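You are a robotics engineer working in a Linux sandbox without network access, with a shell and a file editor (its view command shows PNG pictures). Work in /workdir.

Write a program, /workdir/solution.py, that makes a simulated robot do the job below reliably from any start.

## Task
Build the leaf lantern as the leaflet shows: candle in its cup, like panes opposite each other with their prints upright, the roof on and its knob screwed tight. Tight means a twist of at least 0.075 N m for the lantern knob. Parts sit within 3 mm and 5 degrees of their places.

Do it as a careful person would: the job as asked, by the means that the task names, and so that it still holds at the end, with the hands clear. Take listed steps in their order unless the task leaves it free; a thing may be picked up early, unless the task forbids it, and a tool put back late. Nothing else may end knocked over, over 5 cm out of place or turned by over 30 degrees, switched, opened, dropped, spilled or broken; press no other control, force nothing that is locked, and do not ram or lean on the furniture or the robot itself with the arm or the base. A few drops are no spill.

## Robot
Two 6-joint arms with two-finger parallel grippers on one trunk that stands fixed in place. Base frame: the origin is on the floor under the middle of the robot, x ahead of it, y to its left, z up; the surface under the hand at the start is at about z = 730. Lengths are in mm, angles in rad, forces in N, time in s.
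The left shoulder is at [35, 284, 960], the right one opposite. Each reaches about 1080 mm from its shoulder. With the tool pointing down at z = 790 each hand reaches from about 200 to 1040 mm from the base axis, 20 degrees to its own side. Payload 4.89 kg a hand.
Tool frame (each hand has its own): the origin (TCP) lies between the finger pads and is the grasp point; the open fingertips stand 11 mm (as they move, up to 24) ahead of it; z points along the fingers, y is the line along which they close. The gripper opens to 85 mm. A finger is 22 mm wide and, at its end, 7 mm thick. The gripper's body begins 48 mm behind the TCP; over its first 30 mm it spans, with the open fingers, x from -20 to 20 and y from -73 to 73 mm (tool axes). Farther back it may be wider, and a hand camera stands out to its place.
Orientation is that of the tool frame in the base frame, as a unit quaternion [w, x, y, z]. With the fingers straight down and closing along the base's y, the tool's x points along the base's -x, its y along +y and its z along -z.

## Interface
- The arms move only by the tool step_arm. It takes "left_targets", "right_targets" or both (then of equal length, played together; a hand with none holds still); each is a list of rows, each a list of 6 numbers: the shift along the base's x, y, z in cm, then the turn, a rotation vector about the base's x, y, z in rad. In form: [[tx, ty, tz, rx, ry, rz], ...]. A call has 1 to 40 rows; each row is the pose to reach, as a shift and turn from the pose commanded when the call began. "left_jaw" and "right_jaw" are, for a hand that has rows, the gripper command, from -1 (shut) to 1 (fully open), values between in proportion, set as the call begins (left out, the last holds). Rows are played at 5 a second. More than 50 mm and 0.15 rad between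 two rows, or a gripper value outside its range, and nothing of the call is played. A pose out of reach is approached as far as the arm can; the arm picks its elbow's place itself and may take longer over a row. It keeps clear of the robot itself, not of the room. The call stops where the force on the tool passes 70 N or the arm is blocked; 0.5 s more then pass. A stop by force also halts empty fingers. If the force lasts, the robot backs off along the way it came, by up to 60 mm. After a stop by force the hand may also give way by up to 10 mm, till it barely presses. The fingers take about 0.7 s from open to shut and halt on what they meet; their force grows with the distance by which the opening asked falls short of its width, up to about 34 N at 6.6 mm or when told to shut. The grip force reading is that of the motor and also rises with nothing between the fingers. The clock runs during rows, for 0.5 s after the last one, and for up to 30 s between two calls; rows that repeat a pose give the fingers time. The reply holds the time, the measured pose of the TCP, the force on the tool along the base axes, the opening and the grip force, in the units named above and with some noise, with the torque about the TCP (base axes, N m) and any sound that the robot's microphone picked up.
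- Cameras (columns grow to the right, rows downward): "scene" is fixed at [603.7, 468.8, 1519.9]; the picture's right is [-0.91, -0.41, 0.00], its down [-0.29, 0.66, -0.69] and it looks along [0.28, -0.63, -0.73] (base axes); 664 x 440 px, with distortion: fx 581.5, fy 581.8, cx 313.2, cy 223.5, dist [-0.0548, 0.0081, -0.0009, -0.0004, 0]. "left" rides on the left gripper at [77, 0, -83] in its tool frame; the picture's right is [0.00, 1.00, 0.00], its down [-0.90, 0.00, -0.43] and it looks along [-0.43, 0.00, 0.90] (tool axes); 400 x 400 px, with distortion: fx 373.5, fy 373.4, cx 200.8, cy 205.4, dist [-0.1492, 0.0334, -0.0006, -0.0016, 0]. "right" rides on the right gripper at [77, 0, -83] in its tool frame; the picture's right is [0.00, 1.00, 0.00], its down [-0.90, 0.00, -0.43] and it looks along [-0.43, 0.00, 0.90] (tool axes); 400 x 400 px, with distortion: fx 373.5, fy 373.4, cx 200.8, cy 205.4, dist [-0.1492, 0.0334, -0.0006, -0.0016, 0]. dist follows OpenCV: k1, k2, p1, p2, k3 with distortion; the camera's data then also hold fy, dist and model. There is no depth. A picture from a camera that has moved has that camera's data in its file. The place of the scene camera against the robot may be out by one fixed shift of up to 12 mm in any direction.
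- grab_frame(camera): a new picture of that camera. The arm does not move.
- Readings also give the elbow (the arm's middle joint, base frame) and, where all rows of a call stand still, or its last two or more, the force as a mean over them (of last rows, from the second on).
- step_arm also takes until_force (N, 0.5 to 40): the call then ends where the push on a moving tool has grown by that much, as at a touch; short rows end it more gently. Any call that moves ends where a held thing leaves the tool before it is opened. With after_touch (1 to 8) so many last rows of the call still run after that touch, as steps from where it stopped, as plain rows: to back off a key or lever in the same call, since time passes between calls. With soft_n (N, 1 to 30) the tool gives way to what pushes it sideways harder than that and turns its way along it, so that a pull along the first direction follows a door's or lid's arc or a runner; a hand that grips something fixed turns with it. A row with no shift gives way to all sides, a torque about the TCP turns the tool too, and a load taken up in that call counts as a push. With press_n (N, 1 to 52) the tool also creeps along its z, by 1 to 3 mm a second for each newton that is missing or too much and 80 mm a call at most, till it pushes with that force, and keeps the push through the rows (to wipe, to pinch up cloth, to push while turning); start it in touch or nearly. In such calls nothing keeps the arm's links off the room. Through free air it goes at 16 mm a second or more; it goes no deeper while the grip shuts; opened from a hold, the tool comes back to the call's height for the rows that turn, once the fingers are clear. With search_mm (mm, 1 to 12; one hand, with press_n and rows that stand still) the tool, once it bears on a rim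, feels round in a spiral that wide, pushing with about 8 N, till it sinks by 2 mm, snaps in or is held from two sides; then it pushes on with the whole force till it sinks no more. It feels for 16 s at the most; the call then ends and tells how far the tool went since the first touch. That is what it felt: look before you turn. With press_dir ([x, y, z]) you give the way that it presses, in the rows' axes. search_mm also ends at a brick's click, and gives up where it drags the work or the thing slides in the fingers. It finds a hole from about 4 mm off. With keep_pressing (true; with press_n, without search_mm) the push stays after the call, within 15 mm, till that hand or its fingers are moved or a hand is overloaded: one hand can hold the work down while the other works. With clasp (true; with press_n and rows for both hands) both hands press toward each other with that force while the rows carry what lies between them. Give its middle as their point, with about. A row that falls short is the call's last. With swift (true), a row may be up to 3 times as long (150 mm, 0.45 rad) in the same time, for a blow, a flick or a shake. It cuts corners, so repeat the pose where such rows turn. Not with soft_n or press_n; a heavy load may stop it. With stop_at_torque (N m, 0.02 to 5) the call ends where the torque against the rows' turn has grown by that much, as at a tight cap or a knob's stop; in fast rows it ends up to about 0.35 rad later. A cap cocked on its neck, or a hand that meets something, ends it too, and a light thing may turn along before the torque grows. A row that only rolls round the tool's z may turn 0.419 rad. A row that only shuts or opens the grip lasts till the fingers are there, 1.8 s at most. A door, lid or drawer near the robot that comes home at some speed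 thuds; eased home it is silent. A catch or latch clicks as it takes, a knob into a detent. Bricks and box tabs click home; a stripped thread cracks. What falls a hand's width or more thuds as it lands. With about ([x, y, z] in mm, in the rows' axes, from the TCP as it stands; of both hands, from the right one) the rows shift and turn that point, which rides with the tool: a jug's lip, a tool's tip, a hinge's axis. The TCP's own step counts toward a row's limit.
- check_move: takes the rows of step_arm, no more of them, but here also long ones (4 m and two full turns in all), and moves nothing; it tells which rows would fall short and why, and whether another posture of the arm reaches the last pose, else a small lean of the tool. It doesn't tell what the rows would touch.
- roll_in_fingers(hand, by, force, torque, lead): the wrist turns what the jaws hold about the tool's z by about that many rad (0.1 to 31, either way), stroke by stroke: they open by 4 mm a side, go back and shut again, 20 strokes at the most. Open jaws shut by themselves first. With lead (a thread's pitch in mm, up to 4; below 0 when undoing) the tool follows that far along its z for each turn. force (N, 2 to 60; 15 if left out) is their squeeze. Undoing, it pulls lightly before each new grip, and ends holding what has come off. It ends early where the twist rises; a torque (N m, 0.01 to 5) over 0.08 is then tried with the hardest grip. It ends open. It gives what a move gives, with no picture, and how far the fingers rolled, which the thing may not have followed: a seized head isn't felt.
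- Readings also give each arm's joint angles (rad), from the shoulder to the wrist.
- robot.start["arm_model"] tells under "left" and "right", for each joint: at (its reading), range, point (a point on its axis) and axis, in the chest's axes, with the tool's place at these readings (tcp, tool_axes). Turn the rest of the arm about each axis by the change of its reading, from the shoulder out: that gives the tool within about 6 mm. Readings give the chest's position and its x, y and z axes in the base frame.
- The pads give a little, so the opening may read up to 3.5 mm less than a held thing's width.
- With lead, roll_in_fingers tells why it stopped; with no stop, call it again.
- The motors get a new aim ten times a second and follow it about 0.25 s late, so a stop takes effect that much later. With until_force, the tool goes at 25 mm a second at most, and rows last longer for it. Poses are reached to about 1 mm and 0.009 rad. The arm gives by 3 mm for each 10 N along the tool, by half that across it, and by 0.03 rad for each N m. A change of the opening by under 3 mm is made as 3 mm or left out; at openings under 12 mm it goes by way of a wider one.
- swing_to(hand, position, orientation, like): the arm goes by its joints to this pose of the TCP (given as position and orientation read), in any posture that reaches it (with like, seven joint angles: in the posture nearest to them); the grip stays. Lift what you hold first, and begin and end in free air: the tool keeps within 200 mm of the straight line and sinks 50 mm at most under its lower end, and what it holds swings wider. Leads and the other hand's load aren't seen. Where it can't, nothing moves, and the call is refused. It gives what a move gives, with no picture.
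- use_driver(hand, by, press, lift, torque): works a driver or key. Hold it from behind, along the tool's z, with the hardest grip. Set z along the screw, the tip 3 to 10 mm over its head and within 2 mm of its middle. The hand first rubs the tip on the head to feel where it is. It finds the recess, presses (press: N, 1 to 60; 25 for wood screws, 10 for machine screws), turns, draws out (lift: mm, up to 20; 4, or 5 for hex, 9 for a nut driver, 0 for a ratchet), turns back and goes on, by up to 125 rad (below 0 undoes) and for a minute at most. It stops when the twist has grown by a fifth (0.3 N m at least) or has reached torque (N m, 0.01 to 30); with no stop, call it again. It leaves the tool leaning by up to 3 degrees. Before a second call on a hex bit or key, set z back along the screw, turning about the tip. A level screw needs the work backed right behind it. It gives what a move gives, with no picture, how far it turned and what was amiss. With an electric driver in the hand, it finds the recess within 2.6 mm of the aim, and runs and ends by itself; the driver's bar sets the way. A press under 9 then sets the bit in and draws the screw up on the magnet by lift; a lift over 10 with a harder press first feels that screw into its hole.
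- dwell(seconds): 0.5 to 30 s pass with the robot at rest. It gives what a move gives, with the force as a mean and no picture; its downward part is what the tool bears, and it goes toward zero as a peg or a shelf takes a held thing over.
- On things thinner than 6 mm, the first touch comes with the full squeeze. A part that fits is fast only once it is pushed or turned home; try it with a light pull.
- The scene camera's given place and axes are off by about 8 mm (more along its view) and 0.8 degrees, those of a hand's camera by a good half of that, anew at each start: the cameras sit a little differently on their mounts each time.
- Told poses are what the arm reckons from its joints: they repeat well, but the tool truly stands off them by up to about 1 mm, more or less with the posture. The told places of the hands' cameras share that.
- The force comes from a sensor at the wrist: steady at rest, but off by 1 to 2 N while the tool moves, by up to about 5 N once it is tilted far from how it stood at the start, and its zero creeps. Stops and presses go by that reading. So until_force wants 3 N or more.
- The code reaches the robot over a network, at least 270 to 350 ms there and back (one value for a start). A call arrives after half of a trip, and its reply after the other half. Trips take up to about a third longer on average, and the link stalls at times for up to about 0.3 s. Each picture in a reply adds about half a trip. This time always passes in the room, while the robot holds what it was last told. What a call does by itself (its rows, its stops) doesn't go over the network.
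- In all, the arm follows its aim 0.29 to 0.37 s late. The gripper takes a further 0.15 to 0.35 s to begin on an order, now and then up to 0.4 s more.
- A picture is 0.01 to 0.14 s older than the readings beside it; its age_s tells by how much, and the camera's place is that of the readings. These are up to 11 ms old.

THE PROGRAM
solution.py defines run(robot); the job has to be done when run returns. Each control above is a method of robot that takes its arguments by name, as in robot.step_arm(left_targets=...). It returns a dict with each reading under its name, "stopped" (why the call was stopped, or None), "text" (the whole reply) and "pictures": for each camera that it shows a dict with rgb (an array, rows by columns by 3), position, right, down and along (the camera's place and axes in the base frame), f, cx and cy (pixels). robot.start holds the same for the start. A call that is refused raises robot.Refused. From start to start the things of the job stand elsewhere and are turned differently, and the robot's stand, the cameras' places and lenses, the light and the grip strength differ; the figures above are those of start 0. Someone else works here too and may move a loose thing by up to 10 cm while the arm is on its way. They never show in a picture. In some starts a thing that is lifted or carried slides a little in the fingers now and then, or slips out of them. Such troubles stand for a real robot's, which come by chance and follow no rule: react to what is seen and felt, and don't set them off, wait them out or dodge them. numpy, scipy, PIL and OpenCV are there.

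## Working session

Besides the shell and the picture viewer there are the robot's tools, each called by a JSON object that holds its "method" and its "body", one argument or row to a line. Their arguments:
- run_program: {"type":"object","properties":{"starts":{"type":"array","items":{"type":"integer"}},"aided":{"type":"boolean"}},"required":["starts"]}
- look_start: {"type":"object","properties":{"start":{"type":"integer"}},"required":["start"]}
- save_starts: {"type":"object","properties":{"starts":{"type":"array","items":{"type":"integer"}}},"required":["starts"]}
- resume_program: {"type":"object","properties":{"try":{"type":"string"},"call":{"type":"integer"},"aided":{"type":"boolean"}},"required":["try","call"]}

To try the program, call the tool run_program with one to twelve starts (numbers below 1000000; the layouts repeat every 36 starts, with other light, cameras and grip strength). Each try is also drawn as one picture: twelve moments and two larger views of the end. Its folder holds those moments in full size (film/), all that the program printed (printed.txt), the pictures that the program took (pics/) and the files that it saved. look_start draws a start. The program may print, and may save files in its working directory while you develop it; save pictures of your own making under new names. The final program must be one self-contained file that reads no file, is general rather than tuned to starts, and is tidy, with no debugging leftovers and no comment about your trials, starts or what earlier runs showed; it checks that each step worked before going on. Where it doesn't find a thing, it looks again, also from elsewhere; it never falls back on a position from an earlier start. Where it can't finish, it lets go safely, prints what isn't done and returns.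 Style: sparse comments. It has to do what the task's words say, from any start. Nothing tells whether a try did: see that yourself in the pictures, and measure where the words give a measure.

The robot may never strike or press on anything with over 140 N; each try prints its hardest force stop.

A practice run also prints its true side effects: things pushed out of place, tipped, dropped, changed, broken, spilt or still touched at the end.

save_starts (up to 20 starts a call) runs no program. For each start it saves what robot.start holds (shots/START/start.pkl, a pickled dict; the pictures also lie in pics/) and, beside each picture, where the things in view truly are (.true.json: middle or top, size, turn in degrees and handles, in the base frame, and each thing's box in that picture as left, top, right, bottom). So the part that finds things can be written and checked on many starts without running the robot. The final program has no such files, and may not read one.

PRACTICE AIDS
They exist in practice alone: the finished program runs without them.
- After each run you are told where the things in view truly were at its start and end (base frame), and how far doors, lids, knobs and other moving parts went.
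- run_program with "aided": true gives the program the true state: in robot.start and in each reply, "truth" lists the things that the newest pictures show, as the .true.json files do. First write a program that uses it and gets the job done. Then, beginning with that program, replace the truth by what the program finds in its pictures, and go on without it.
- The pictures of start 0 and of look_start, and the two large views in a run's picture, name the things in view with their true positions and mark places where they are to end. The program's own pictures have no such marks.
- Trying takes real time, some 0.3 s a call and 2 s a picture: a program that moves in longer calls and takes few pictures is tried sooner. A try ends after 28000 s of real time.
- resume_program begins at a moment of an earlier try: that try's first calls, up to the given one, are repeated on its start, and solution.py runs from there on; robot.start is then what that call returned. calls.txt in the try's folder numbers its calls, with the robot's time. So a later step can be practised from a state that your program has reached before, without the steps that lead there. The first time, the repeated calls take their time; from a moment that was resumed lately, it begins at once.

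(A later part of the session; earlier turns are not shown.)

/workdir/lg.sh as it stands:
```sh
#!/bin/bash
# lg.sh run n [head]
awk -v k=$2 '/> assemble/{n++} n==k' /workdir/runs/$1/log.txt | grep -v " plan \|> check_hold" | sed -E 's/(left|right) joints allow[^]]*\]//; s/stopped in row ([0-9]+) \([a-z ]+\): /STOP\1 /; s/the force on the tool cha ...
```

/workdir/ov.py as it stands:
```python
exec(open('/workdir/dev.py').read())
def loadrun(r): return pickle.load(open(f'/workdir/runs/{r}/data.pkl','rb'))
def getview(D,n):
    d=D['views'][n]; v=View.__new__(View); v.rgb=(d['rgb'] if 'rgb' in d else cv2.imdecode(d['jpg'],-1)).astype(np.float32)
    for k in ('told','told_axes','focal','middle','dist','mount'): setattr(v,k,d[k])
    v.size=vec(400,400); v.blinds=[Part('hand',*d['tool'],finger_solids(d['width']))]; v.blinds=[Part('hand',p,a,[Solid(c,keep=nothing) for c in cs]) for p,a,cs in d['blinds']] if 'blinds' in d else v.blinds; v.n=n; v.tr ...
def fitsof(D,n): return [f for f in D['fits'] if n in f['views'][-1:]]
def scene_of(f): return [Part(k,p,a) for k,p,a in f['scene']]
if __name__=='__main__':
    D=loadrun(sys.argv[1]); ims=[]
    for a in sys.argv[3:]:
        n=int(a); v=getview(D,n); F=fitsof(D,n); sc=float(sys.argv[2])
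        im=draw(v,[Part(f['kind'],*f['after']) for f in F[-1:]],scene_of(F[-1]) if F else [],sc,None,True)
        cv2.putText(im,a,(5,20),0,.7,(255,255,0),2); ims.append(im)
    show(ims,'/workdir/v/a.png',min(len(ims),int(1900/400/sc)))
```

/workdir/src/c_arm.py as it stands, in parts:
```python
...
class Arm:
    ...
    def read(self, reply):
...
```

{"method": "run_program", "body": {
  "starts": [1,4,8,9,11,13,16,21],
  "aided": true
}}

```text
start 1: the program ran to its end; ended at 1020 s after 368 calls; force stops 0; side effects: none; picture: runs/024_start1/film.png
truly, at the start (base frame, mm): lantern cup middle [877.0, 3.0, 751.0], turned -90.0 degrees; battery candle middle [877.0, -75.0, 772.0], turned -90.0 degrees; grooved post middle [752.0, -210.0, 796.0], turned -90.0 degrees; grooved post middle [752.0, -270.0, 796.0], turned -90.0 degrees; grooved post middle [812.0, -210.0, 796.0], turned -90.0 degrees; grooved post middle [812.0, -270.0, 796.0], turned -90.0 degrees; fern pane middle [738.0, 110.0, 785.0], turned -90.0 degrees; fern pane middle [902.0, 110.0, 785.0], turned -90.0 degrees; berry pane middle [790.0, 110.0, 785.0], turned -90.0 degrees; berry pane middle [846.0, 110.0, 785.0], turned -90.0 degrees; lantern roof middle [852.0, -390.0, 772.0], turned -90.0 degrees; lantern knob middle [877.0, -143.0, 755.0], turned -90.0 degrees; slate lantern base middle [742.0, -75.0, 757.0], turned -90.0 degrees
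truly, at the end (base frame, mm): grooved post middle [790.0, -27.0, 804.0], turned -89.0 degrees; grooved post middle [790.0, -123.0, 804.0], turned -90.0 degrees; grooved post middle [694.0, -27.0, 804.0], turned -90.0 degrees; grooved post middle [694.0, -123.0, 804.0], turned -89.0 degrees; fern pane middle [694.0, -75.0, 811.0], turned -90.0 degrees; berry pane middle [742.0, -123.0, 811.0], turned 0.0 degrees; berry pane middle [743.0, -27.0, 811.0], turned 0.0 degrees; lantern roof middle [742.0, -75.0, 882.0], turned -90.0 degrees; lantern knob middle [742.0, -75.0, 917.0], turned -100.0 degrees; bud posy middle [752.0, 608.0, 806.0], turned -90.0 degrees; heather posy middle [752.0, 663.0, 806.0], turned -90.0 degrees

start 4: the program ran to its end; ended at 1236 s after 497 calls; force stops 0; side effects: none; picture: runs/024_start4/film.png
truly, at the start (base frame, mm): lantern cup middle [877.0, 53.0, 751.0], turned -90.0 degrees; battery candle middle [877.0, -25.0, 772.0], turned -90.0 degrees; grooved post middle [752.0, -160.0, 796.0], turned -90.0 degrees; grooved post middle [752.0, -220.0, 796.0], turned -90.0 degrees; grooved post middle [812.0, -160.0, 796.0], turned -90.0 degrees; grooved post middle [812.0, -220.0, 796.0], turned -90.0 degrees; fern pane middle [738.0, 160.0, 785.0], turned -90.0 degrees; fern pane middle [902.0, 160.0, 785.0], turned -90.0 degrees; berry pane middle [790.0, 160.0, 785.0], turned -90.0 degrees; berry pane middle [846.0, 160.0, 785.0], turned -90.0 degrees; lantern roof middle [852.0, -340.0, 772.0], turned -90.0 degrees; lantern knob middle [877.0, -93.0, 755.0], turned -90.0 degrees; slate lantern base middle [742.0, -25.0, 757.0], turned -90.0 degrees; lantern board middle [812.0, -25.0, 744.0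], turned -90.0 degrees
truly, at the end (base frame, mm): lantern cup middle [823.0, 10.0, 764.0], turned -86.0 degrees; grooved post middle [790.0, 23.0, 804.0], turned -90.0 degrees; grooved post middle [694.0, -73.0, 804.0], turned -90.0 degrees; grooved post middle [694.0, 23.0, 804.0], turned -90.0 degrees; berry pane middle [742.0, 23.0, 811.0], turned 0.0 degrees; lantern roof middle [742.0, -26.0, 882.0], turned -90.0 degrees; lantern knob middle [916.0, -66.0, 755.0], turned -156.0 degrees; bud posy middle [752.0, 658.0, 806.0], turned -90.0 degrees
TROUBLE the cup could not be placed
TROUBLE no hand can get at the knob as it lies
Stopped: no hand can get at the knob as it lies. Not done: 1 cup(s) not placed, 1 knob(s) not placed, knob not tight.

start 8: the program ran to its end; ended at 770 s after 333 calls; force stops 0; side effects: none; picture: runs/024_start8/film.png
truly, at the start (base frame, mm): lantern cup middle [927.0, 103.0, 751.0], turned -90.0 degrees; battery candle middle [927.0, 25.0, 772.0], turned -90.0 degrees; grooved post middle [802.0, -110.0, 796.0], turned -90.0 degrees; grooved post middle [802.0, -170.0, 796.0], turned -90.0 degrees; grooved post middle [862.0, -110.0, 796.0], turned -90.0 degrees; grooved post middle [862.0, -170.0, 796.0], turned -90.0 degrees; fern pane middle [788.0, 210.0, 785.0], turned -90.0 degrees; fern pane middle [952.0, 210.0, 785.0], turned -90.0 degrees; berry pane middle [840.0, 210.0, 785.0], turned -90.0 degrees; berry pane middle [896.0, 210.0, 785.0], turned -90.0 degrees; lantern roof middle [902.0, -290.0, 772.0], turned -90.0 degrees; lantern knob middle [927.0, -43.0, 755.0], turned -90.0 degrees
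truly, at the end (base frame, mm): grooved post middle [840.0, 73.0, 804.0], turned -90.0 degrees; grooved post middle [744.0, 73.0, 804.0], turned -90.0 degrees; berry pane middle [792.0, 73.0, 811.0], turned 0.0 degrees; lantern roof middle [792.0, 25.0, 882.0], turned -90.0 degrees; lantern knob middle [974.0, 19.0, 755.0], turned -64.0 degrees
TROUBLE no hand can get at the knob as it lies
Stopped: no hand can get at the knob as it lies. Not done: 1 knob(s) not placed, knob not tight.

start 9: the program ran to its end; ended at 1226 s after 456 calls; force stops 0; side effects: none; picture: runs/024_start9/film.png
truly, at the start (base frame, mm): lantern cup middle [877.0, 153.0, 751.0], turned -90.0 degrees; battery candle middle [877.0, 75.0, 772.0], turned -90.0 degrees; grooved post middle [752.0, -60.0, 796.0], turned -90.0 degrees; grooved post middle [752.0, -120.0, 796.0], turned -90.0 degrees; grooved post middle [812.0, -60.0, 796.0], turned -90.0 degrees; grooved post middle [812.0, -120.0, 796.0], turned -90.0 degrees; fern pane middle [738.0, 260.0, 785.0], turned -90.0 degrees; fern pane middle [902.0, 260.0, 785.0], turned -90.0 degrees; berry pane middle [790.0, 260.0, 785.0], turned -90.0 degrees; berry pane middle [846.0, 260.0, 785.0], turned -90.0 degrees; lantern roof middle [852.0, -240.0, 772.0], turned -90.0 degrees; lantern knob middle [877.0, 7.0, 755.0], turned -90.0 degrees; slate lantern base middle [742.0, 75.0, 757.0], turned -90.0 degrees
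truly, at the end (base frame, mm): grooved post middle [790.0, 27.0, 804.0], turned -89.0 degrees; grooved post middle [790.0, 123.0, 804.0], turned -90.0 degrees; grooved post middle [694.0, 123.0, 804.0], turned -89.0 degrees; grooved post middle [694.0, 27.0, 804.0], turned -90.0 degrees; fern pane middle [694.0, 75.0, 811.0], turned -90.0 degrees; berry pane middle [742.0, 26.0, 811.0], turned 0.0 degrees; berry pane middle [742.0, 123.0, 811.0], turned 0.0 degrees; lantern roof middle [742.0, 75.0, 882.0], turned -89.0 degrees; lantern knob middle [742.0, 75.0, 917.0], turned -72.0 degrees

start 11: the program ran to its end; ended at 913 s after 369 calls; force stops 0; side effects: none; picture: runs/024_start11/film.png
truly, at the start (base frame, mm): lantern cup middle [927.0, 153.0, 751.0], turned -90.0 degrees; battery candle middle [927.0, 75.0, 772.0], turned -90.0 degrees; grooved post middle [802.0, -60.0, 796.0], turned -90.0 degrees; grooved post middle [802.0, -120.0, 796.0], turned -90.0 degrees; grooved post middle [862.0, -60.0, 796.0], turned -90.0 degrees; grooved post middle [862.0, -120.0, 796.0], turned -90.0 degrees; fern pane middle [788.0, 260.0, 785.0], turned -90.0 degrees; fern pane middle [952.0, 260.0, 785.0], turned -90.0 degrees; berry pane middle [840.0, 260.0, 785.0], turned -90.0 degrees; berry pane middle [896.0, 260.0, 785.0], turned -90.0 degrees; lantern roof middle [902.0, -240.0, 772.0], turned -90.0 degrees; lantern knob middle [927.0, 7.0, 755.0], turned -90.0 degrees; slate lantern base middle [792.0, 75.0, 757.0], turned -90.0 degrees; lantern board middle [862.0, 75.0, 744.0], turned -90.0 degrees
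truly, at the end (base frame, mm): grooved post middle [840.0, 123.0, 804.0], turned 179.0 degrees; grooved post middle [840.0, 27.0, 804.0], turned -90.0 degrees; grooved post middle [744.0, 123.0, 804.0], turned -89.0 degrees; grooved post middle [744.0, 27.0, 804.0], turned -89.0 degrees; berry pane middle [792.0, 27.0, 811.0], turned 0.0 degrees; berry pane middle [793.0, 123.0, 811.0], turned 0.0 degrees; lantern roof middle [792.0, 75.0, 882.0], turned -90.0 degrees; lantern knob middle [948.0, 43.0, 755.0], turned 44.0 degrees
TROUBLE no hand can get at the knob as it lies
Stopped: no hand can get at the knob as it lies. Not done: 1 knob(s) not placed, knob not tight.

start 13: the program ran to its end; ended at 858 s after 351 calls; force stops 0; side effects: none; picture: runs/024_start13/film.png
truly, at the start (base frame, mm): lantern cup middle [927.0, 103.0, 751.0], turned -90.0 degrees; battery candle middle [927.0, 25.0, 772.0], turned -90.0 degrees; grooved post middle [802.0, -110.0, 796.0], turned -90.0 degrees; grooved post middle [802.0, -170.0, 796.0], turned -90.0 degrees; grooved post middle [862.0, -110.0, 796.0], turned -90.0 degrees; grooved post middle [862.0, -170.0, 796.0], turned -90.0 degrees; fern pane middle [788.0, 210.0, 785.0], turned -90.0 degrees; fern pane middle [952.0, 210.0, 785.0], turned -90.0 degrees; berry pane middle [840.0, 210.0, 785.0], turned -90.0 degrees; berry pane middle [896.0, 210.0, 785.0], turned -90.0 degrees; lantern roof middle [902.0, -290.0, 772.0], turned -90.0 degrees; lantern knob middle [927.0, -43.0, 755.0], turned -90.0 degrees
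truly, at the end (base frame, mm): grooved post middle [840.0, 73.0, 804.0], turned -90.0 degrees; grooved post middle [840.0, -23.0, 804.0], turned -90.0 degrees; grooved post middle [744.0, -23.0, 804.0], turned -89.0 degrees; grooved post middle [744.0, 73.0, 804.0], turned -90.0 degrees; fern pane middle [744.0, 25.0, 811.0], turned -90.0 degrees; berry pane middle [792.0, -22.0, 811.0], turned 0.0 degrees; berry pane middle [792.0, 73.0, 811.0], turned 0.0 degrees; lantern roof middle [792.0, 25.0, 882.0], turned -90.0 degrees; lantern knob middle [1032.0, -5.0, 744.0], turned -67.0 degrees
TROUBLE no hand can get at the knob as it lies
Stopped: no hand can get at the knob as it lies. Not done: 1 knob(s) not placed, knob not tight.

start 16: the program ran to its end; ended at 2539 s after 1026 calls; force stops 0; side effects: none; picture: runs/024_start16/film.png
truly, at the start (base frame, mm): lantern cup middle [927.0, 153.0, 751.0], turned -90.0 degrees; battery candle middle [927.0, 75.0, 772.0], turned -90.0 degrees; grooved post middle [802.0, -60.0, 796.0], turned -90.0 degrees; grooved post middle [802.0, -120.0, 796.0], turned -90.0 degrees; grooved post middle [862.0, -60.0, 796.0], turned -90.0 degrees; grooved post middle [862.0, -120.0, 796.0], turned -90.0 degrees; fern pane middle [788.0, 260.0, 785.0], turned -90.0 degrees; fern pane middle [952.0, 260.0, 785.0], turned -90.0 degrees; berry pane middle [840.0, 260.0, 785.0], turned -90.0 degrees; berry pane middle [896.0, 260.0, 785.0], turned -90.0 degrees; lantern roof middle [902.0, -240.0, 772.0], turned -90.0 degrees; lantern knob middle [927.0, 7.0, 755.0], turned -90.0 degrees; slate lantern base middle [792.0, 75.0, 757.0], turned -90.0 degrees; lantern board middle [862.0, 75.0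, 744.0], turned -90.0 degrees
truly, at the end (base frame, mm): lantern cup middle [792.0, 75.0, 777.0], turned -98.0 degrees; battery candle middle [793.0, 74.0, 805.0], turned -86.0 degrees; grooved post middle [843.0, 123.0, 804.0], turned -90.0 degrees; grooved post middle [843.0, 27.0, 804.0], turned -90.0 degrees; grooved post middle [742.0, 123.0, 804.0], turned -90.0 degrees; grooved post middle [742.0, 27.0, 804.0], turned -90.0 degrees; fern pane middle [741.0, 75.0, 811.0], turned -90.0 degrees; fern pane middle [844.0, 75.0, 811.0], turned -90.0 degrees; berry pane middle [792.0, 26.0, 818.0], turned -2.0 degrees; berry pane middle [792.0, 122.0, 818.0], turned -2.0 degrees; lantern roof middle [905.0, -241.0, 772.0], turned -89.0 degrees; lantern knob middle [927.0, 7.0, 755.0], turned -90.0 degrees
TROUBLE the roof could not be placed
Stopped: the roof could not be placed. Not done: 1 roof(s) not placed, 1 knob(s) not placed, knob not tight.

start 21: the program ran to its end; ended at 1002 s after 339 calls; force stops 0; side effects: none; picture: runs/024_start21/film.png
truly, at the start (base frame, mm): lantern cup middle [877.0, 103.0, 751.0], turned -90.0 degrees; battery candle middle [877.0, 25.0, 772.0], turned -90.0 degrees; grooved post middle [752.0, -110.0, 796.0], turned -90.0 degrees; grooved post middle [752.0, -170.0, 796.0], turned -90.0 degrees; grooved post middle [812.0, -110.0, 796.0], turned -90.0 degrees; grooved post middle [812.0, -170.0, 796.0], turned -90.0 degrees; fern pane middle [738.0, 210.0, 785.0], turned -90.0 degrees; fern pane middle [902.0, 210.0, 785.0], turned -90.0 degrees; berry pane middle [790.0, 210.0, 785.0], turned -90.0 degrees; berry pane middle [846.0, 210.0, 785.0], turned -90.0 degrees; lantern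 roof middle [852.0, -290.0, 772.0], turned -90.0 degrees; lantern knob middle [877.0, -43.0, 755.0], turned -90.0 degrees; bud posy middle [752.0, 708.0, 806.0], turned -90.0 degrees; slate lantern base middle [742.0, 25.0, 757.0], turned -90.0 degrees
truly, at the end (base frame, mm): grooved post middle [790.0, 73.0, 804.0], turned -89.0 degrees; grooved post middle [790.0, -23.0, 804.0], turned -90.0 degrees; grooved post middle [694.0, 73.0, 804.0], turned -90.0 degrees; grooved post middle [694.0, -23.0, 804.0], turned -89.0 degrees; fern pane middle [694.0, 25.0, 811.0], turned -90.0 degrees; berry pane middle [743.0, -23.0, 811.0], turned 0.0 degrees; berry pane middle [742.0, 74.0, 811.0], turned 0.0 degrees; lantern roof middle [742.0, 25.0, 882.0], turned -90.0 degrees; lantern knob middle [742.0, 25.0, 917.0], turned -87.0 degrees; bud posy middle [752.0, 708.0, 806.0], turned -90.0 degrees
```

```bash
cd /workdir && ./st.py 024 | cut -c1-200
```

```text
024_start1 steps 12 ['#368', 't1020'] 
     1:cup #42 DROP cup 0.3 [877.2, 3.0, 782.5]
     1:cup #61 < identify cup@[877.0, 2.6, 740.3]
     2:candle #85 DROP candle 0.29 [877.5, -75.6, 782.9]
     2:candle #110 < identify candle@[877.2, -75.6, 740.3]
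     3:post #134 DROP post 0.85 [790.3, -27.0, 800.7]
     3:post #153 < identify post@[790.3, -27.3, 748.2]
     4:post #162 DROP post 0.9 [790.9, -123.5, 796.3]
     4:post #182 < identify post@[790.0, -123.3, 748.8]
     12:knob #311 DROP knob 0.26 [876.6, -142.4, 803.8]
     12:knob #331 < identify knob@[877.9, -142.7, 741.0]
     12:knob #339 lantern knob off [-0.4, 0.2, 0.8] tilt 0 mine 1.6 yaw 2.6
     12:knob #341 lantern knob off [-0.1, 0.4, 1.1] tilt 2 mine 0.2 yaw 2.7
024_start11 steps 12 ['#369', 't912'] ['TROUBLE no hand can get at the knob as it lies', 'Stopped: no hand can get at the knob as it lies. Not done: 1 knob(s) not placed, knob not tight.']
     1:cup #46 DROP cup 0.8 [790.9, 74.5, 802.2]
     1:cup #66 < identify cup@[791.5, 75.0, 765.9]
     2:candle #75 DROP candle 0.69 [814.5, 75.4, 817.3]
     2:candle #95 < identify None
     2:candle #103 < identify candle@[964.9, 58.3, 759.9]lean90
     3:post #128 DROP post 0.34 [805.1, -36.1, 800.1]
     3:post #148 < identify post@[795.7, -30.9, 775.2]lean90
     3:post #158 grooved post off [-1.1, 0.1, 0.6] tilt 180 mine 0.4 yaw -0.3
     4:post #172 DROP post 0.96 [838.6, 26.8, 796.7]
     4:post #192 < identify post@[838.5, 26.6, 748.3]
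     12:knob #320 DROP knob 0.37 [925.1, 8.1, 844.2]
     12:knob #340 < identify None
     12:knob #349 < identify None
     12:knob #358 < identify None
     12:knob #366 < identify knob@[957.7, 46.6, 736.7]lean34
     12:knob #366 TROUBLE no hand can get at the knob as it lies
024_start13 steps 12 ['#351', 't858'] ['TROUBLE no hand can get at the knob as it lies', 'Stopped: no hand can get at the knob as it lies. Not done: 1 knob(s) not placed, knob not tight.']
     1:cup #46 DROP cup 0.87 [791.9, 26.0, 804.3]
     1:cup #66 < identify cup@[792.0, 25.7, 767.0]
     2:candle #75 DROP candle 0.38 [926.7, 26.0, 801.3]
     2:candle #94 < identify candle@[926.7, 26.3, 741.7]
     3:post #119 DROP post 0.35 [801.6, -108.7, 801.3]
     3:post #139 < identify post@[801.9, -109.2, 741.2]
     4:post #164 DROP post 0.44 [807.7, -148.4, 802.1]
     4:post #184 < identify post@[807.3, -148.1, 759.2]
     4:post hold 0.76 1.53 0.85
     12:knob #328 DROP knob 0.62 [860.6, -9.8, 915.8]
     12:knob #348 < identify knob@[1040.7, 9.4, 740.2]lean68
     12:knob #348 TROUBLE no hand can get at the knob as it lies
024_start16 steps 11 ['#1026', 't2539'] ['TROUBLE the roof could not be placed', 'Stopped: the roof could not be placed. Not done: 1 roof(s) not placed, 1 knob(s) not placed, knob not tight.']
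     1:cup #46 DROP cup 0.58 [848.9, 108.5, 801.1]
     1:cup #65 < identify cup@[849.1, 107.9, 766.5]
     2:candle #102 < identify None
     2:candle #110 < identify candle@[990.3, 3.8, 740.7]
     2:candle #119 DROP candle 0.36 [990.3, 4.0, 801.3]
     2:candle #139 < identify candle@[989.8, 3.6, 740.6]
     3:post #165 DROP post 0.5 [818.8, 24.0, 820.8]
     3:post #185 < identify post@[818.8, 24.3, 766.8]
     4:post #210 DROP post 0.33 [800.7, -120.2, 800.4]
     4:post #230 < identify post@[801.4, -120.2, 740.8]
     5:post hold 0.86 2.1 0.91
     11:roof tries13
     11:roof #435 < identify roof@[900.6, -239.7, 741.9]
     11:roof tries13
     11:roof #519 < identify roof@[900.3, -240.5, 741.8]
     11:roof tries13
     11:roof #603 < identify roof@[900.9, -240.6, 741.7]
     11:roof tries13
     11:roof #687 < identify roof@[901.6, -240.6, 741.8]
     11:roof tries13
     11:roof #771 < identify roof@[902.5, -240.3, 741.8]
     11:roof tries13
     11:roof #855 < identify roof@[903.1, -240.9, 741.7]
     11:roof tries13
     11:roof #939 < identify roof@[903.5, -241.4, 741.8]
     11:roof tries13
     11:roof #1023 < identify roof@[904.1, -241.4, 741.6]
     11:roof #1023 TROUBLE the roof could not be placed
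024_start21 steps 12 ['#339', 't1002'] 
     1:cup #46 DROP cup 0.84 [742.0, 24.8, 802.6]
     1:cup #66 < identify cup@[742.3, 25.4, 766.3]
     2:candle #76 DROP candle 0.8 [742.6, 26.4, 817.6]
     2:candle #96 < identify candle@[741.8, 25.7, 773.8]
     3:post #105 DROP post 0.78 [789.9, 73.4, 801.2]
     3:post #124 < identify post@[790.3, 73.6, 748.6]
     4:post #133 DROP post 0.92 [791.8, -23.1, 796.4]
     4:post #153 < identify post@[790.4, -22.6, 748.5]
     12:knob #282 DROP knob 0.48 [866.0, -37.5, 862.5]
     12:knob #302 < identify knob@[866.3, -37.8, 741.0]
024_start4 steps 12 ['#497', 't1236'] ['TROUBLE no hand can get at the knob as it lies', 'Stopped: no hand can get at the knob as it lies. Not done: 1 cup(s) not placed, 1 knob(s) not placed, knob not
     1:cup #42 DROP cup 0.56 [818.3, 20.1, 801.4]
     1:cup #61 < identify cup@[828.9, 11.2, 769.1]lean113
     1:cup #87 < identify cup@[813.3, 10.3, 762.7]lean76
     1:cup #113 < identify cup@[812.9, 10.0, 762.5]lean77
     1:cup #139 < identify cup@[813.3, 9.9, 762.2]lean77
     1:cup #165 < identify cup@[813.0, 10.0, 762.4]lean77
     1:cup #191 < identify cup@[812.6, 9.9, 762.5]lean77
     1:cup #217 < identify cup@[812.8, 10.0, 762.6]lean76
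     1:cup #243 < identify cup@[812.7, 10.1, 762.5]lean77
     1:cup #243 TROUBLE the cup could not be placed
     2:candle #252 DROP candle 0.78 [741.4, -26.0, 817.7]
     2:candle #272 < identify candle@[740.4, -25.9, 773.8]
     3:post #281 DROP post 0.47 [767.6, -78.3, 819.0]
     3:post #301 < identify post@[768.0, -78.6, 767.8]
     4:post #325 DROP post 0.91 [789.6, -73.0, 798.5]
     4:post #345 < identify post@[789.7, -72.9, 749.7]
     12:knob #474 DROP knob 0.7 [779.1, -45.3, 936.9]
     12:knob #494 < identify knob@[916.3, -65.7, 734.9]lean4
     12:knob #494 TROUBLE no hand can get at the knob as it lies
024_start8 steps 12 ['#333', 't770'] ['TROUBLE no hand can get at the knob as it lies', 'Stopped: no hand can get at the knob as it lies. Not done: 1 knob(s) not placed, knob not tight.']
     1:cup #46 DROP cup 0.52 [887.7, 81.7, 801.9]
     1:cup #65 < identify cup@[889.2, 81.1, 741.6]
     2:candle #89 DROP candle 0.93 [792.4, 25.0, 818.3]
     2:candle #109 < identify candle@[792.3, 24.8, 774.8]
     3:post #118 DROP post 0.99 [840.5, 73.2, 798.0]
     3:post #137 < identify post@[839.5, 73.6, 749.5]
     4:post #146 DROP post 0.73 [839.5, -22.4, 802.9]
     4:post #166 < identify post@[838.9, -22.8, 758.0]lean7
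     8:pane #242 fern pane off [0.4, -0.1, -5.5] tilt 0 mine 0.0 yaw 0.1
     8:pane hold 0.88 5.07 0.94
     12:knob #310 DROP knob 0.69 [841.9, 0.2, 918.9]
     12:knob #330 < identify knob@[982.6, 13.2, 738.0]lean33
     12:knob #330 TROUBLE no hand can get at the knob as it lies
024_start9 steps 12 ['#456', 't1226'] 
     1:cup #46 DROP cup 0.54 [818.7, 119.6, 800.7]
     1:cup #65 < identify cup@[829.5, 119.4, 771.1]lean132
     1:cup #91 < identify cup@[829.9, 124.5, 771.0]lean132
     1:cup #117 < identify cup@[814.4, 137.6, 758.0]lean50
     2:candle #141 DROP candle 0.33 [876.1, 74.9, 782.6]
     2:candle #160 < identify candle@[876.3, 74.6, 740.4]
     3:post #185 DROP post 0.78 [786.9, 104.3, 810.6]
     3:post #204 < identify post@[786.6, 104.2, 766.4]
     3:post hold 0.95 2.96 0.95
     4:post #229 DROP post 0.27 [750.8, -60.4, 764.3]
     4:post #255 < identify post@[752.0, -60.2, 740.2]
     5:post hold 0.93 2.32 0.93
     7:pane #313 fern pane off [-0.8, 0.7, -13.2] tilt 0 mine 0.2 yaw 0.2
     7:pane hold 0.91 13.58 0.91
     12:knob #399 DROP knob 0.37 [876.4, 7.5, 843.7]
     12:knob #419 < identify knob@[875.7, 6.9, 740.7]
```

```bash
cd /workdir && for k in 9 10; do ./lg.sh 024_start16 $k 70 200 | grep -v "    err" | tail -n 27; done
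```

```text
  #323 t786 l n27  [791.6, 25.7, 965.2] F [-0.1, -0.9, 0.4] T [0.13, -0.06, 0.02] w 2.9 
< carry True
  #324 pic left
    TRUE berry pane off [-0.4, -0.6, 0.4] tilt 0 mine 0.4 yaw 0.0
> watch ['left']
  #325 pic right
    fit base v [325] share 1.00 pos [790.66, 75.3, 740.78] moved [-0.55, 0.3, -0.0] rot [0.0, -0.0, -0.02] yaw 0.1 lean [-0.0, -0.0]
< watch ['.', True]
    fit pane v [324, 325] share 0.87 pos [789.79, 26.2, 888.57] moved [-0.34, -0.4, 11.81] rot [0.04, 0.03, 0.02] yaw 180.0 lean [0.4, -0.0]
    fit pane v [324, 325] share 0.86 pos [789.69, 26.2, 888.69] moved [-0.1, 0.0, 0.13] rot [0.02, 0.01, -0.01] yaw 180.0 lean [0.5, -0.1]
< check_hold [0.87, 0.0, 0.86]
  #326 t795 l n30 {'until_force': 3.5} [788.5, 25.2, 917.2] F [0.0, -0.6, 0.4] T [0.09, 0.0, 0.02] w 2.9 
  #327 t799 l n29 {'until_force': 3.5} [791.0, 25.6, 852.8] F [-1.3, -0.7, -1.2] T [0.2, 0.04, 0.0] w 2.9 STOP18 force by as much as was asked; the commanded pose now lies on the row's line, as far al
  #328 t803 l n15 {'until_force': 10} [791.8, 25.7, 845.1] F [-0.2, -0.1, -0.1] T [0.0, 0.01, -0.02] w 3.2 STOP13 force by as much as was asked; the commanded pose now lies on the row's line, as far a
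< insert True
  #329 t805 l n4 {'left_jaw': -0.67} [792.3, 26.7, 845.4] F [-0.4, -0.0, 0.1] T [0.02, -0.07, -0.01] w 14.0 
  #330 pic left
  #331 t808 l n8  [792.4, 26.2, 900.3] F [-0.3, -0.3, 0.4] T [0.04, -0.01, -0.02] w 14.0 
  #332 pic left
> verify ['left', 'pane@[790.5, 26.4, 768.7]', ['.', '.']]
> watch ['left']
  #333 pic right
    fit base v [333] share 0.99 pos [790.8, 75.36, 740.78] moved [-0.42, 0.36, -0.0] rot [-0.0, -0.0, 0.0] yaw 0.1 lean [-0.0, 0.0]
< watch ['.', True]
    fit pane v [330, 332, 333] share 0.89 pos [791.44, 25.84, 769.37] moved [0.16, -1.16, 2.58] rot [-0.35, 0.75, -0.54] yaw -0.5 lean [0.8, 0.3]
< verify True
< assemble None
  #342 t831 l n26  [791.6, 121.6, 965.8] F [-0.4, -1.0, 0.0] T [0.19, -0.06, 0.01] w 2.9 
< carry True
  #343 pic left
    TRUE berry pane off [0.1, -0.7, 0.8] tilt 0 mine 0.1 yaw 0.2
> watch ['left']
  #344 pic right
    fit base v [344] share 0.97 pos [790.87, 75.37, 740.78] moved [-0.34, 0.37, -0.0] rot [-0.0, -0.0, -0.0] yaw 0.1 lean [-0.0, 0.0]
< watch ['.', True]
    fit pane v [343, 344] share 0.95 pos [790.7, 122.52, 889.21] moved [-0.16, -0.24, 11.87] rot [0.03, 0.01, 0.01] yaw 179.8 lean [0.1, -0.1]
    fit pane v [343, 344] share 0.96 pos [790.65, 122.52, 889.27] moved [-0.04, 0.0, 0.07] rot [0.02, 0.0, -0.01] yaw 179.8 lean [0.1, -0.1]
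< check_hold [0.95, 0.0, 0.96]
  #345 t839 l n30 {'until_force': 3.5} [788.2, 122.1, 916.8] F [-0.7, -1.3, -0.2] T [0.21, -0.1, 0.0] w 2.9 
  #346 t844 l n29 {'until_force': 3.5} [791.1, 121.7, 850.2] F [-0.6, -1.2, -0.9] T [0.18, 0.06, 0.02] w 2.9 STOP19 force by as much as was asked; the commanded pose now lies on the row's line, as far
  #347 t846 l n13 {'until_force': 10} [792.0, 121.7, 845.3] F [-0.6, -0.7, 0.2] T [0.09, 0.02, 0.02] w 2.9 STOP10 force by as much as was asked; the commanded pose now lies on the row's line, as far a
< insert True
  #348 t848 l n4 {'left_jaw': -0.67} [791.9, 121.7, 845.4] F [-0.6, -1.1, 0.8] T [0.16, -0.1, 0.04] w 14.0 
  #349 pic left
  #350 t852 l n8  [791.8, 121.7, 900.4] F [-0.0, -0.9, 0.4] T [0.16, 0.0, 0.0] w 14.0 
  #351 pic left
> verify ['left', 'pane@[791.3, 123.0, 768.8]', ['.', '.']]
> watch ['left']
  #352 pic right
    fit base v [352] share 0.99 pos [790.91, 75.38, 740.78] moved [-0.3, 0.38, -0.0] rot [-0.0, 0.0, -0.12] yaw -0.0 lean [0.0, 0.0]
< watch ['.', True]
    fit pane v [349, 351, 352] share 0.96 pos [791.76, 122.71, 768.96] moved [0.61, -0.29, 2.18] rot [0.33, 0.69, -0.62] yaw -0.5 lean [0.7, -0.3]
< verify True
< assemble None
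```

```bash
cd /workdir && python3 ov.py 024_start16 1.55 324 330 332 343 351 352; ./lg.sh 024_start16 11 70 200 | grep -v "    err" | head -44
```

```text
> assemble ['roof@[902.0, -240.2, 740.8]']
> pick ['roof@[902.0, -240.2, 740.8]']
  #353 t857 l n15 {'left_jaw': 1.0} [543.4, 324.0, 1111.2] F [0.4, -0.8, 0.3] T [0.12, 0.11, 0.0] w 85.0 
  #354 t861 r n16 {'right_jaw': 0.18} [902.5, -240.6, 850.7] F [0.1, -0.3, -0.3] T [0.05, -0.03, 0.01] w 50.0 
  #355 pic right
    fit roof v [355] share 0.98 pos [901.31, -240.07, 740.78] moved [-0.67, 0.14, 0.0] rot [0.0, -0.0, 0.1] yaw 0.1 lean [-0.0, 0.0]
  #356 t866 r n15 {'until_force': 8} [902.4, -240.8, 801.3] F [-0.2, -0.3, -0.3] T [0.01, -0.07, -0.01] w 50.0 
  #357 pic right
    fit roof v [357] share 0.68 pos [901.08, -239.81, 740.78] moved [-0.23, 0.27, 0.0] rot [-0.0, -0.0, 0.19] yaw 0.3 lean [-0.0, 0.0]
  #358 t869 r n4 {'right_jaw': -1.0} [902.3, -240.5, 801.5] F [-0.5, -0.3, 1.1] T [0.19, -0.07, 0.01] w 29.9 
  #359 pic right
    TRUE lantern roof off [0.8, 0.2, 0.3] tilt 0 mine 0.3 yaw -0.1
    fit roof v [359] share 0.76 pos [901.18, -240.62, 740.72] moved [0.02, -0.23, 0.0] rot [0.0, -0.25, 0.0] yaw 0.1 lean [-0.2, 0.3]
< pick ['right', [901.31, -240.07, 800.52, 0.11, 0.0], [[0.0, 0.0, 59.74], [[-1.0, -0.0, 0.0], [-0.0, 1.0, 0.0], [-0.0, 0.0, -1.0]]], -0.0, [791.21, 75.0, 910.52, 0.07, -0.0], True]
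> insert ['right', 0.07]
> carry ['right', [792.06, 75.23, 949.33, 0.07, -0.28]]
  #360 t876 r n28  [793.0, 74.2, 949.6] F [-0.1, -0.5, -1.7] T [0.11, -0.02, -0.01] w 29.9 
< carry True
  #361 pic right
    TRUE lantern roof off [0.6, -0.4, 0.3] tilt 0 mine 0.2 yaw -0.1
> watch ['right']
  #362 pic left
    fit base v [362] share 0.97 pos [791.61, 74.73, 740.78] moved [0.4, -0.27, -0.0] rot [-0.0, 0.0, 0.03] yaw 0.1 lean [0.0, 0.0]
< watch ['.', True]
    fit roof v [361, 362] share 0.87 pos [791.03, 74.6, 889.74] moved [-0.28, 0.3, 13.05] rot [0.09, 0.29, -0.05] yaw 0.1 lean [0.4, -0.0]
    fit roof v [361, 362] share 0.86 pos [790.98, 74.61, 889.72] moved [-0.05, 0.0, -0.02] rot [0.02, -0.04, -0.0] yaw 0.1 lean [0.4, -0.0]
< check_hold [0.87, 0.0, 0.86]
  #363 t881 r n25 {'until_force': 3.5} [793.6, 75.3, 919.5] F [-0.1, 0.1, -0.1] T [-0.01, -0.15, 0.0] w 29.9 STOP13 force by as much as was asked; the commanded pose now lies on the row's line, as far
> carry ['right', [792.06, 75.23, 949.33, 0.07, -0.28]]
  #364 t885 r n12  [792.4, 74.2, 949.5] F [0.2, -0.4, -2.3] T [0.07, -0.01, -0.02] w 29.9 
< carry True
  #365 pic right
    TRUE lantern roof off [1.2, -0.3, 0.3] tilt 0 mine 0.2 yaw 0.4
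> watch ['right']
  #366 pic left
    fit base v [366] share 0.96 pos [791.7, 74.75, 740.78] moved [0.49, -0.25, -0.0] rot [-0.0, 0.0, 0.05] yaw 0.1 lean [0.0, 0.0]
< watch ['.', True]
    fit roof v [365, 366] share 0.87 pos [790.67, 74.54, 889.95] moved [-0.07, 0.27, 13.26] rot [0.1, 0.27, -0.02] yaw -0.4 lean [0.4, -0.0]
    fit roof v [365, 366] share 0.86 pos [790.65, 74.55, 889.93] moved [-0.03, 0.01, -0.02] rot [0.03, -0.01, 0.0] yaw -0.4 lean [0.4, -0.0]
< check_hold [0.87, 0.0, 0.86]
  #367 t890 r n25 {'until_force': 3.5} [792.8, 74.4, 919.2] F [-0.6, -0.2, 0.0] T [0.0, -0.17, 0.0] w 29.9 STOP14 force by as much as was asked; the commanded pose now lies on the row's line, as far a
> carry ['right', [794.06, 75.24, 949.33, 0.07, -0.28]]
  #368 t894 r n12  [794.0, 74.6, 949.9] F [-0.0, -0.5, -2.1] T [0.07, -0.02, -0.02] w 29.9 
< carry True
```

View /workdir/v/a.png

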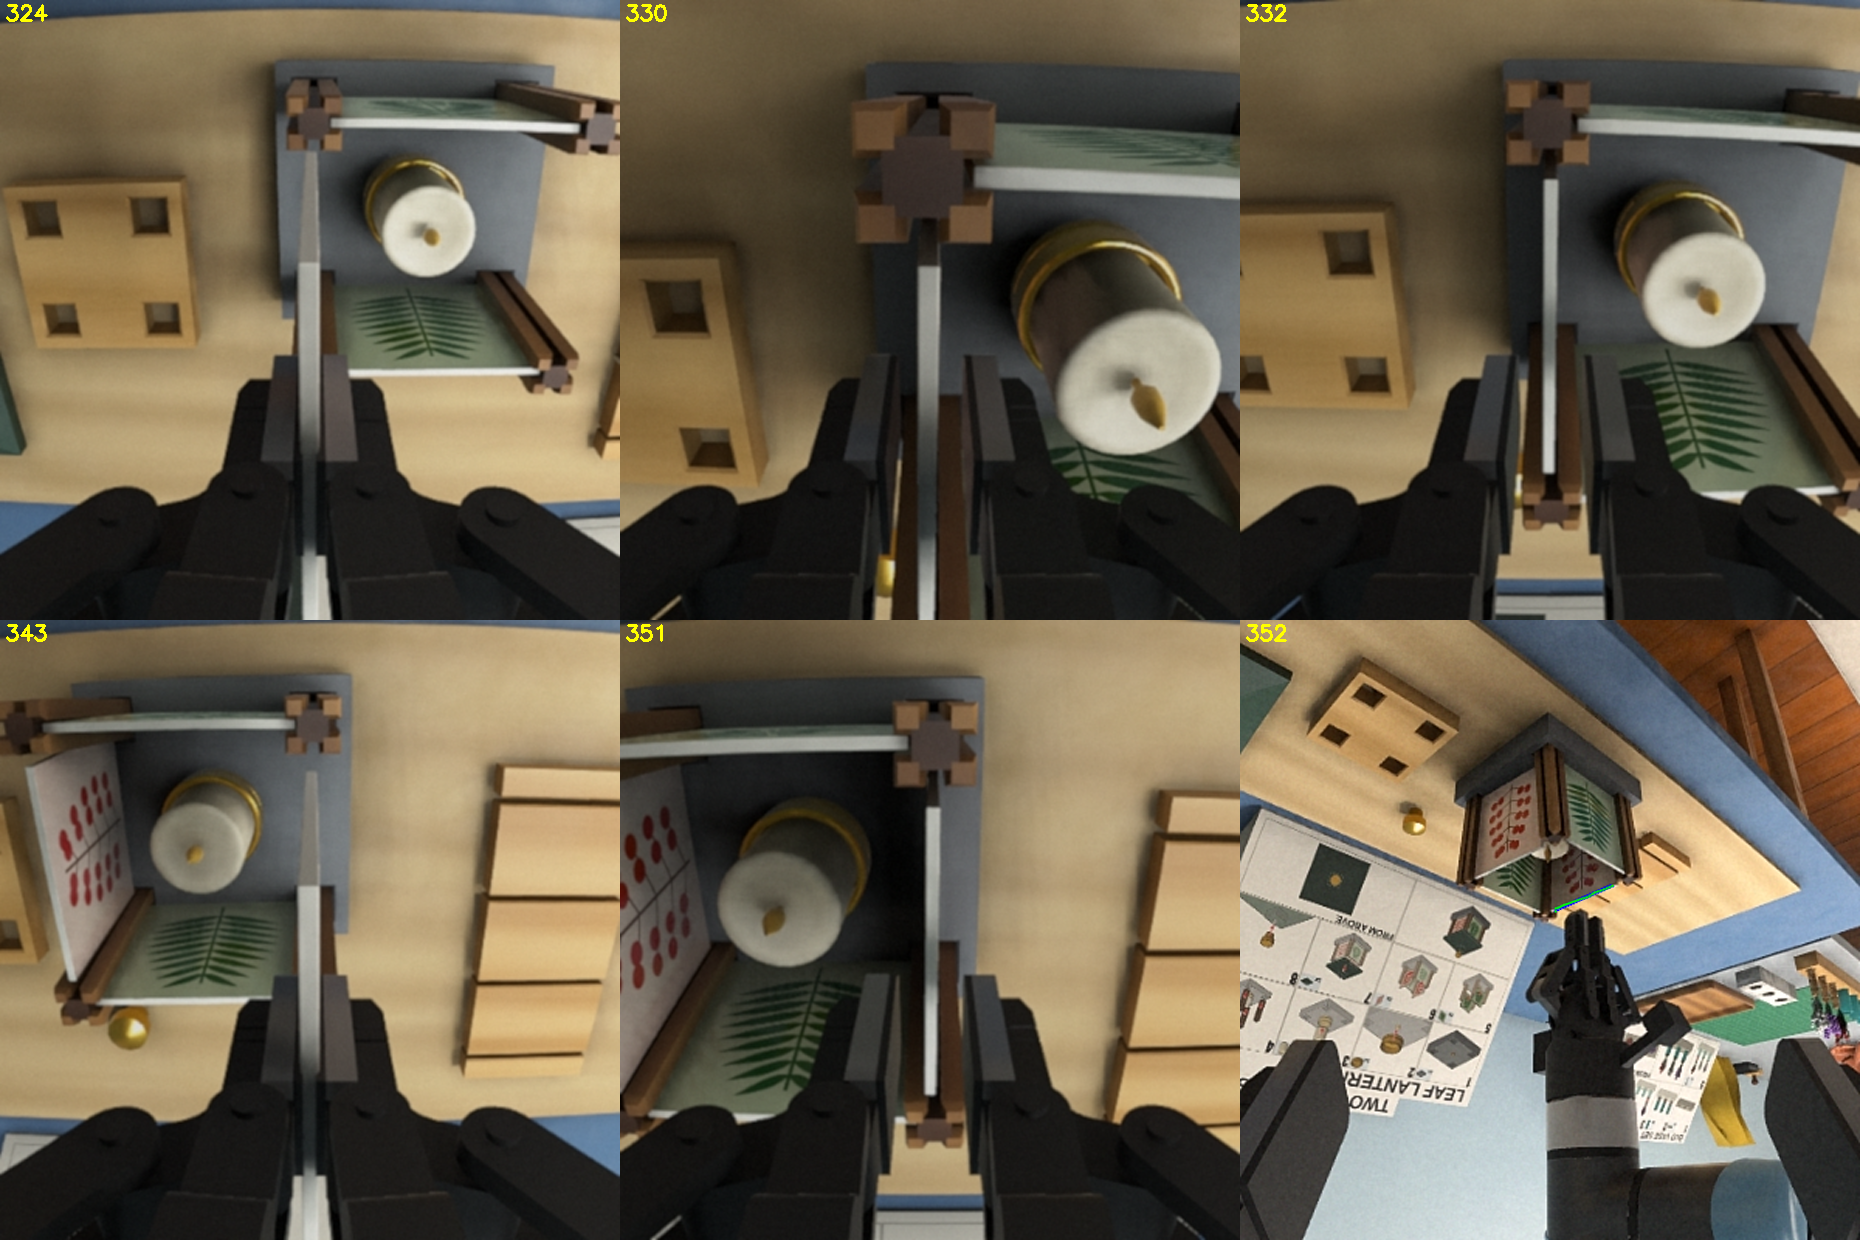

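```bash
cd /workdir && cat > /tmp/e1.py <<'EOF'
import re,glob,numpy as np
np.set_printoptions(precision=1,suppress=True,linewidth=200)
for r in sorted(glob.glob('/workdir/runs/02[34]*')):
    L=open(r+'/log.txt').read().splitlines(); k=None; out=[]
    for i,l in enumerate(L):
        if l.startswith('> assemble'): k=re.search(r"'(\w+)@",l).group(1)
        if k=='pane' and l.startswith('> carry'):
            goal=eval(l[8:])[1]; 
            try:
                e1=eval(L[i+2].strip()[4:]); j=next(j for j in range(i,i+25) if 'until_force' in L[j]); e2=eval(L[j+1].strip()[4:])
                t=next(eval(re.search(r'off (\[.*?\])',L[j]).group(1)) for j in range(i,i+8) if 'TRUE' in L[j])
                lat=1 if abs(goal[3])<45 else 0
                z=re.search(r'\[([-\d., ]+)\] F',L[j+2]).group(1).split(',')[2]
                out.append(f"{'xy'[lat]} {e1[lat]:+.1f} {e2[lat]:+.1f} t{t[1]:+.1f} yaw{e2[3]:+.1f} z{z}")
            except Exception as e: out.append('-')
    print(r[-12:],' | '.join(out))
EOF
python3 /tmp/e1.py; cat src/dev_arm.py
```

```text
/023_start12 - | - | - | -
/023_start19 - | - | - | - | - | -
s/023_start2 - | - | - | -
/023_start23 - | - | - | -
/023_start25 - | - | - | -
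/023_start26 - | - | - | - | -
s/024_start1 - | - | - | -
/024_start11 - | - | - | -
/024_start13 - | - | - | -
/024_start16 - | - | - | -
/024_start21 - | - | - | -
s/024_start4 - | - | - | -
s/024_start8 - | - | - | -
s/024_start9 - | - | - | -


def run(robot):
    a = Arm(robot, 'left'); g = vec(742, 25, 950, -90, 0)
    a.travel([(g, 40)]); a.travel([(g, 40)])
    def rep(tag):
        e = a.pose - a.aim
        _log('E', tag, _r(a.aim - g, 2), 'err', _r(e[:3], 2), 'rot', _r(np.degrees(Rotation.from_matrix(a.axes @ tool_axes(a.aim).T).as_rotvec()), 2), 'foot', _r((a.pos + a.axes[:, 2] * 90 - a.aim[:3])[:2], 2))
    rep('start')
    for k in range(3): a.read(robot.dwell(seconds=1.0)); rep('dwell')
    for k in range(3): a.follow([(a.aim, 4)]); rep('same')
    for d in [(0.5,0,0)]*4 + [(-0.5,0,0)]*4 + [(0,0.5,0)]*4 + [(0,-.5,0)]*4 + [(0,0,-4)]*4 + [(0,0,16)] + [(0,0,-4)]*4 + [(0,0,16)] + [(10,0,0),(-10,0,0),(-10,0,0),(10,0,0)]:
        a.follow([(a.aim + np.r_[d, 0, 0], 4)]); rep(str(d))
```

```bash
cd /workdir && sed -i 's/eval(L\[i+2\].strip()\[4:\])/eval(L[i+2].strip()[4:]); j=0/; s/t=next(eval(re.search(r.off (\\\[.\*?\\\]).,L\[j\]).group(1)) for j in range(i,i+8) if .TRUE. in L\[j\])/t=[eval(re.search(r"off (\\[.*?\\])",x).group(1)) for x in L[i:i+8] if "TRUE" in x][0]/' /tmp/e1.py && sed -i "s/except Exception as e: out.append('-')/except Exception as e: out.append(repr(e))/" /tmp/e1.py && python3 /tmp/e1.py | cut -c1-300 | head -3; grep -n -A16 "^> carry \['left', \[790.96" runs/023_start19/log.txt | cut -c1-150
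```

```text
/023_start12 SyntaxError('unterminated string literal (detected at line 1)', ('<string>', 1, 224, "t324 l n29 {'until_force': 3.5} [790.3, 26.0, 843.0] F [0.0, 0.0, 1.4] T [-0.02, -0.02, 0.0] w 2.6 stopped in row 25 (left hand): the force on the tool changed by as much as was asked; the commanded po
/023_start19 SyntaxError('unterminated string literal (detected at line 1)', ('<string>', 1, 225, "t319 l n29 {'until_force': 3.5} [790.8, 24.5, 844.0] F [0.8, -0.3, -0.5] T [0.02, 0.07, 0.02] w 2.7 stopped in row 26 (left hand): the force on the tool changed by as much as was asked; the commanded p
s/023_start2 SyntaxError('unterminated string literal (detected at line 1)', ('<string>', 1, 225, "t320 l n29 {'until_force': 3.5} [789.6, 74.9, 842.1] F [-0.9, -0.3, 0.2] T [0.08, -0.13, 0.0] w 2.8 stopped in row 25 (left hand): the force on the tool changed by as much as was asked; the commanded p
432:> carry ['left', [790.96, 25.29, 965.32, -90.04, 0.05]]
433-  #141 t305 l n23  [790.9, 24.3, 966.5] F [0.5, -0.7, -1.4] T [0.05, 0.02, 0.01] w 2.7 
434-    err [0.55, 0.64, 0.25, -0.1, 0.01]
435-< carry True
436-  #142 pic left
437-    TRUE fern pane off [-1.2, -0.7, -0.3] tilt 0 mine 0.3 yaw 0.1
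438-> watch ['left']
439-  #143 pic right
440-    fit base v [143] share 0.98 pos [742.19, 22.58, 741.14] moved [-0.78, -1.54, -0.0] rot [-0.0, 0.0, 0.01] yaw -0.0 lean [0.0, 0.0]
441-< watch ['.', True]
442-> check_hold ['left', ['.', '.']]
443-    fit pane v [142, 143] share 0.96 pos [791.79, 24.93, 889.95] moved [-0.13, 0.14, 12.51] rot [0.08, 0.01, -0.05] yaw 89.8 lean [-0.3, -0.1]
444-    fit pane v [142, 143] share 0.95 pos [791.75, 24.95, 889.98] moved [-0.04, 0.03, 0.03] rot [0.01, 0.0, -0.05] yaw 89.8 lean [-0.3, -0.1]
445-< check_hold [0.96, 0.0, 0.95]
446-  #144 t313 l n30 {'until_force': 3.5} [790.1, 27.8, 917.9] F [1.0, -0.7, -1.2] T [0.07, 0.12, 0.02] w 2.7 
447-  #145 t319 l n29 {'until_force': 3.5} [790.8, 24.5, 844.0] F [0.8, -0.3, -0.5] T [0.02, 0.07, 0.02] w 2.7 stopped in row 26 (left hand): the forc
448-< insert True
```

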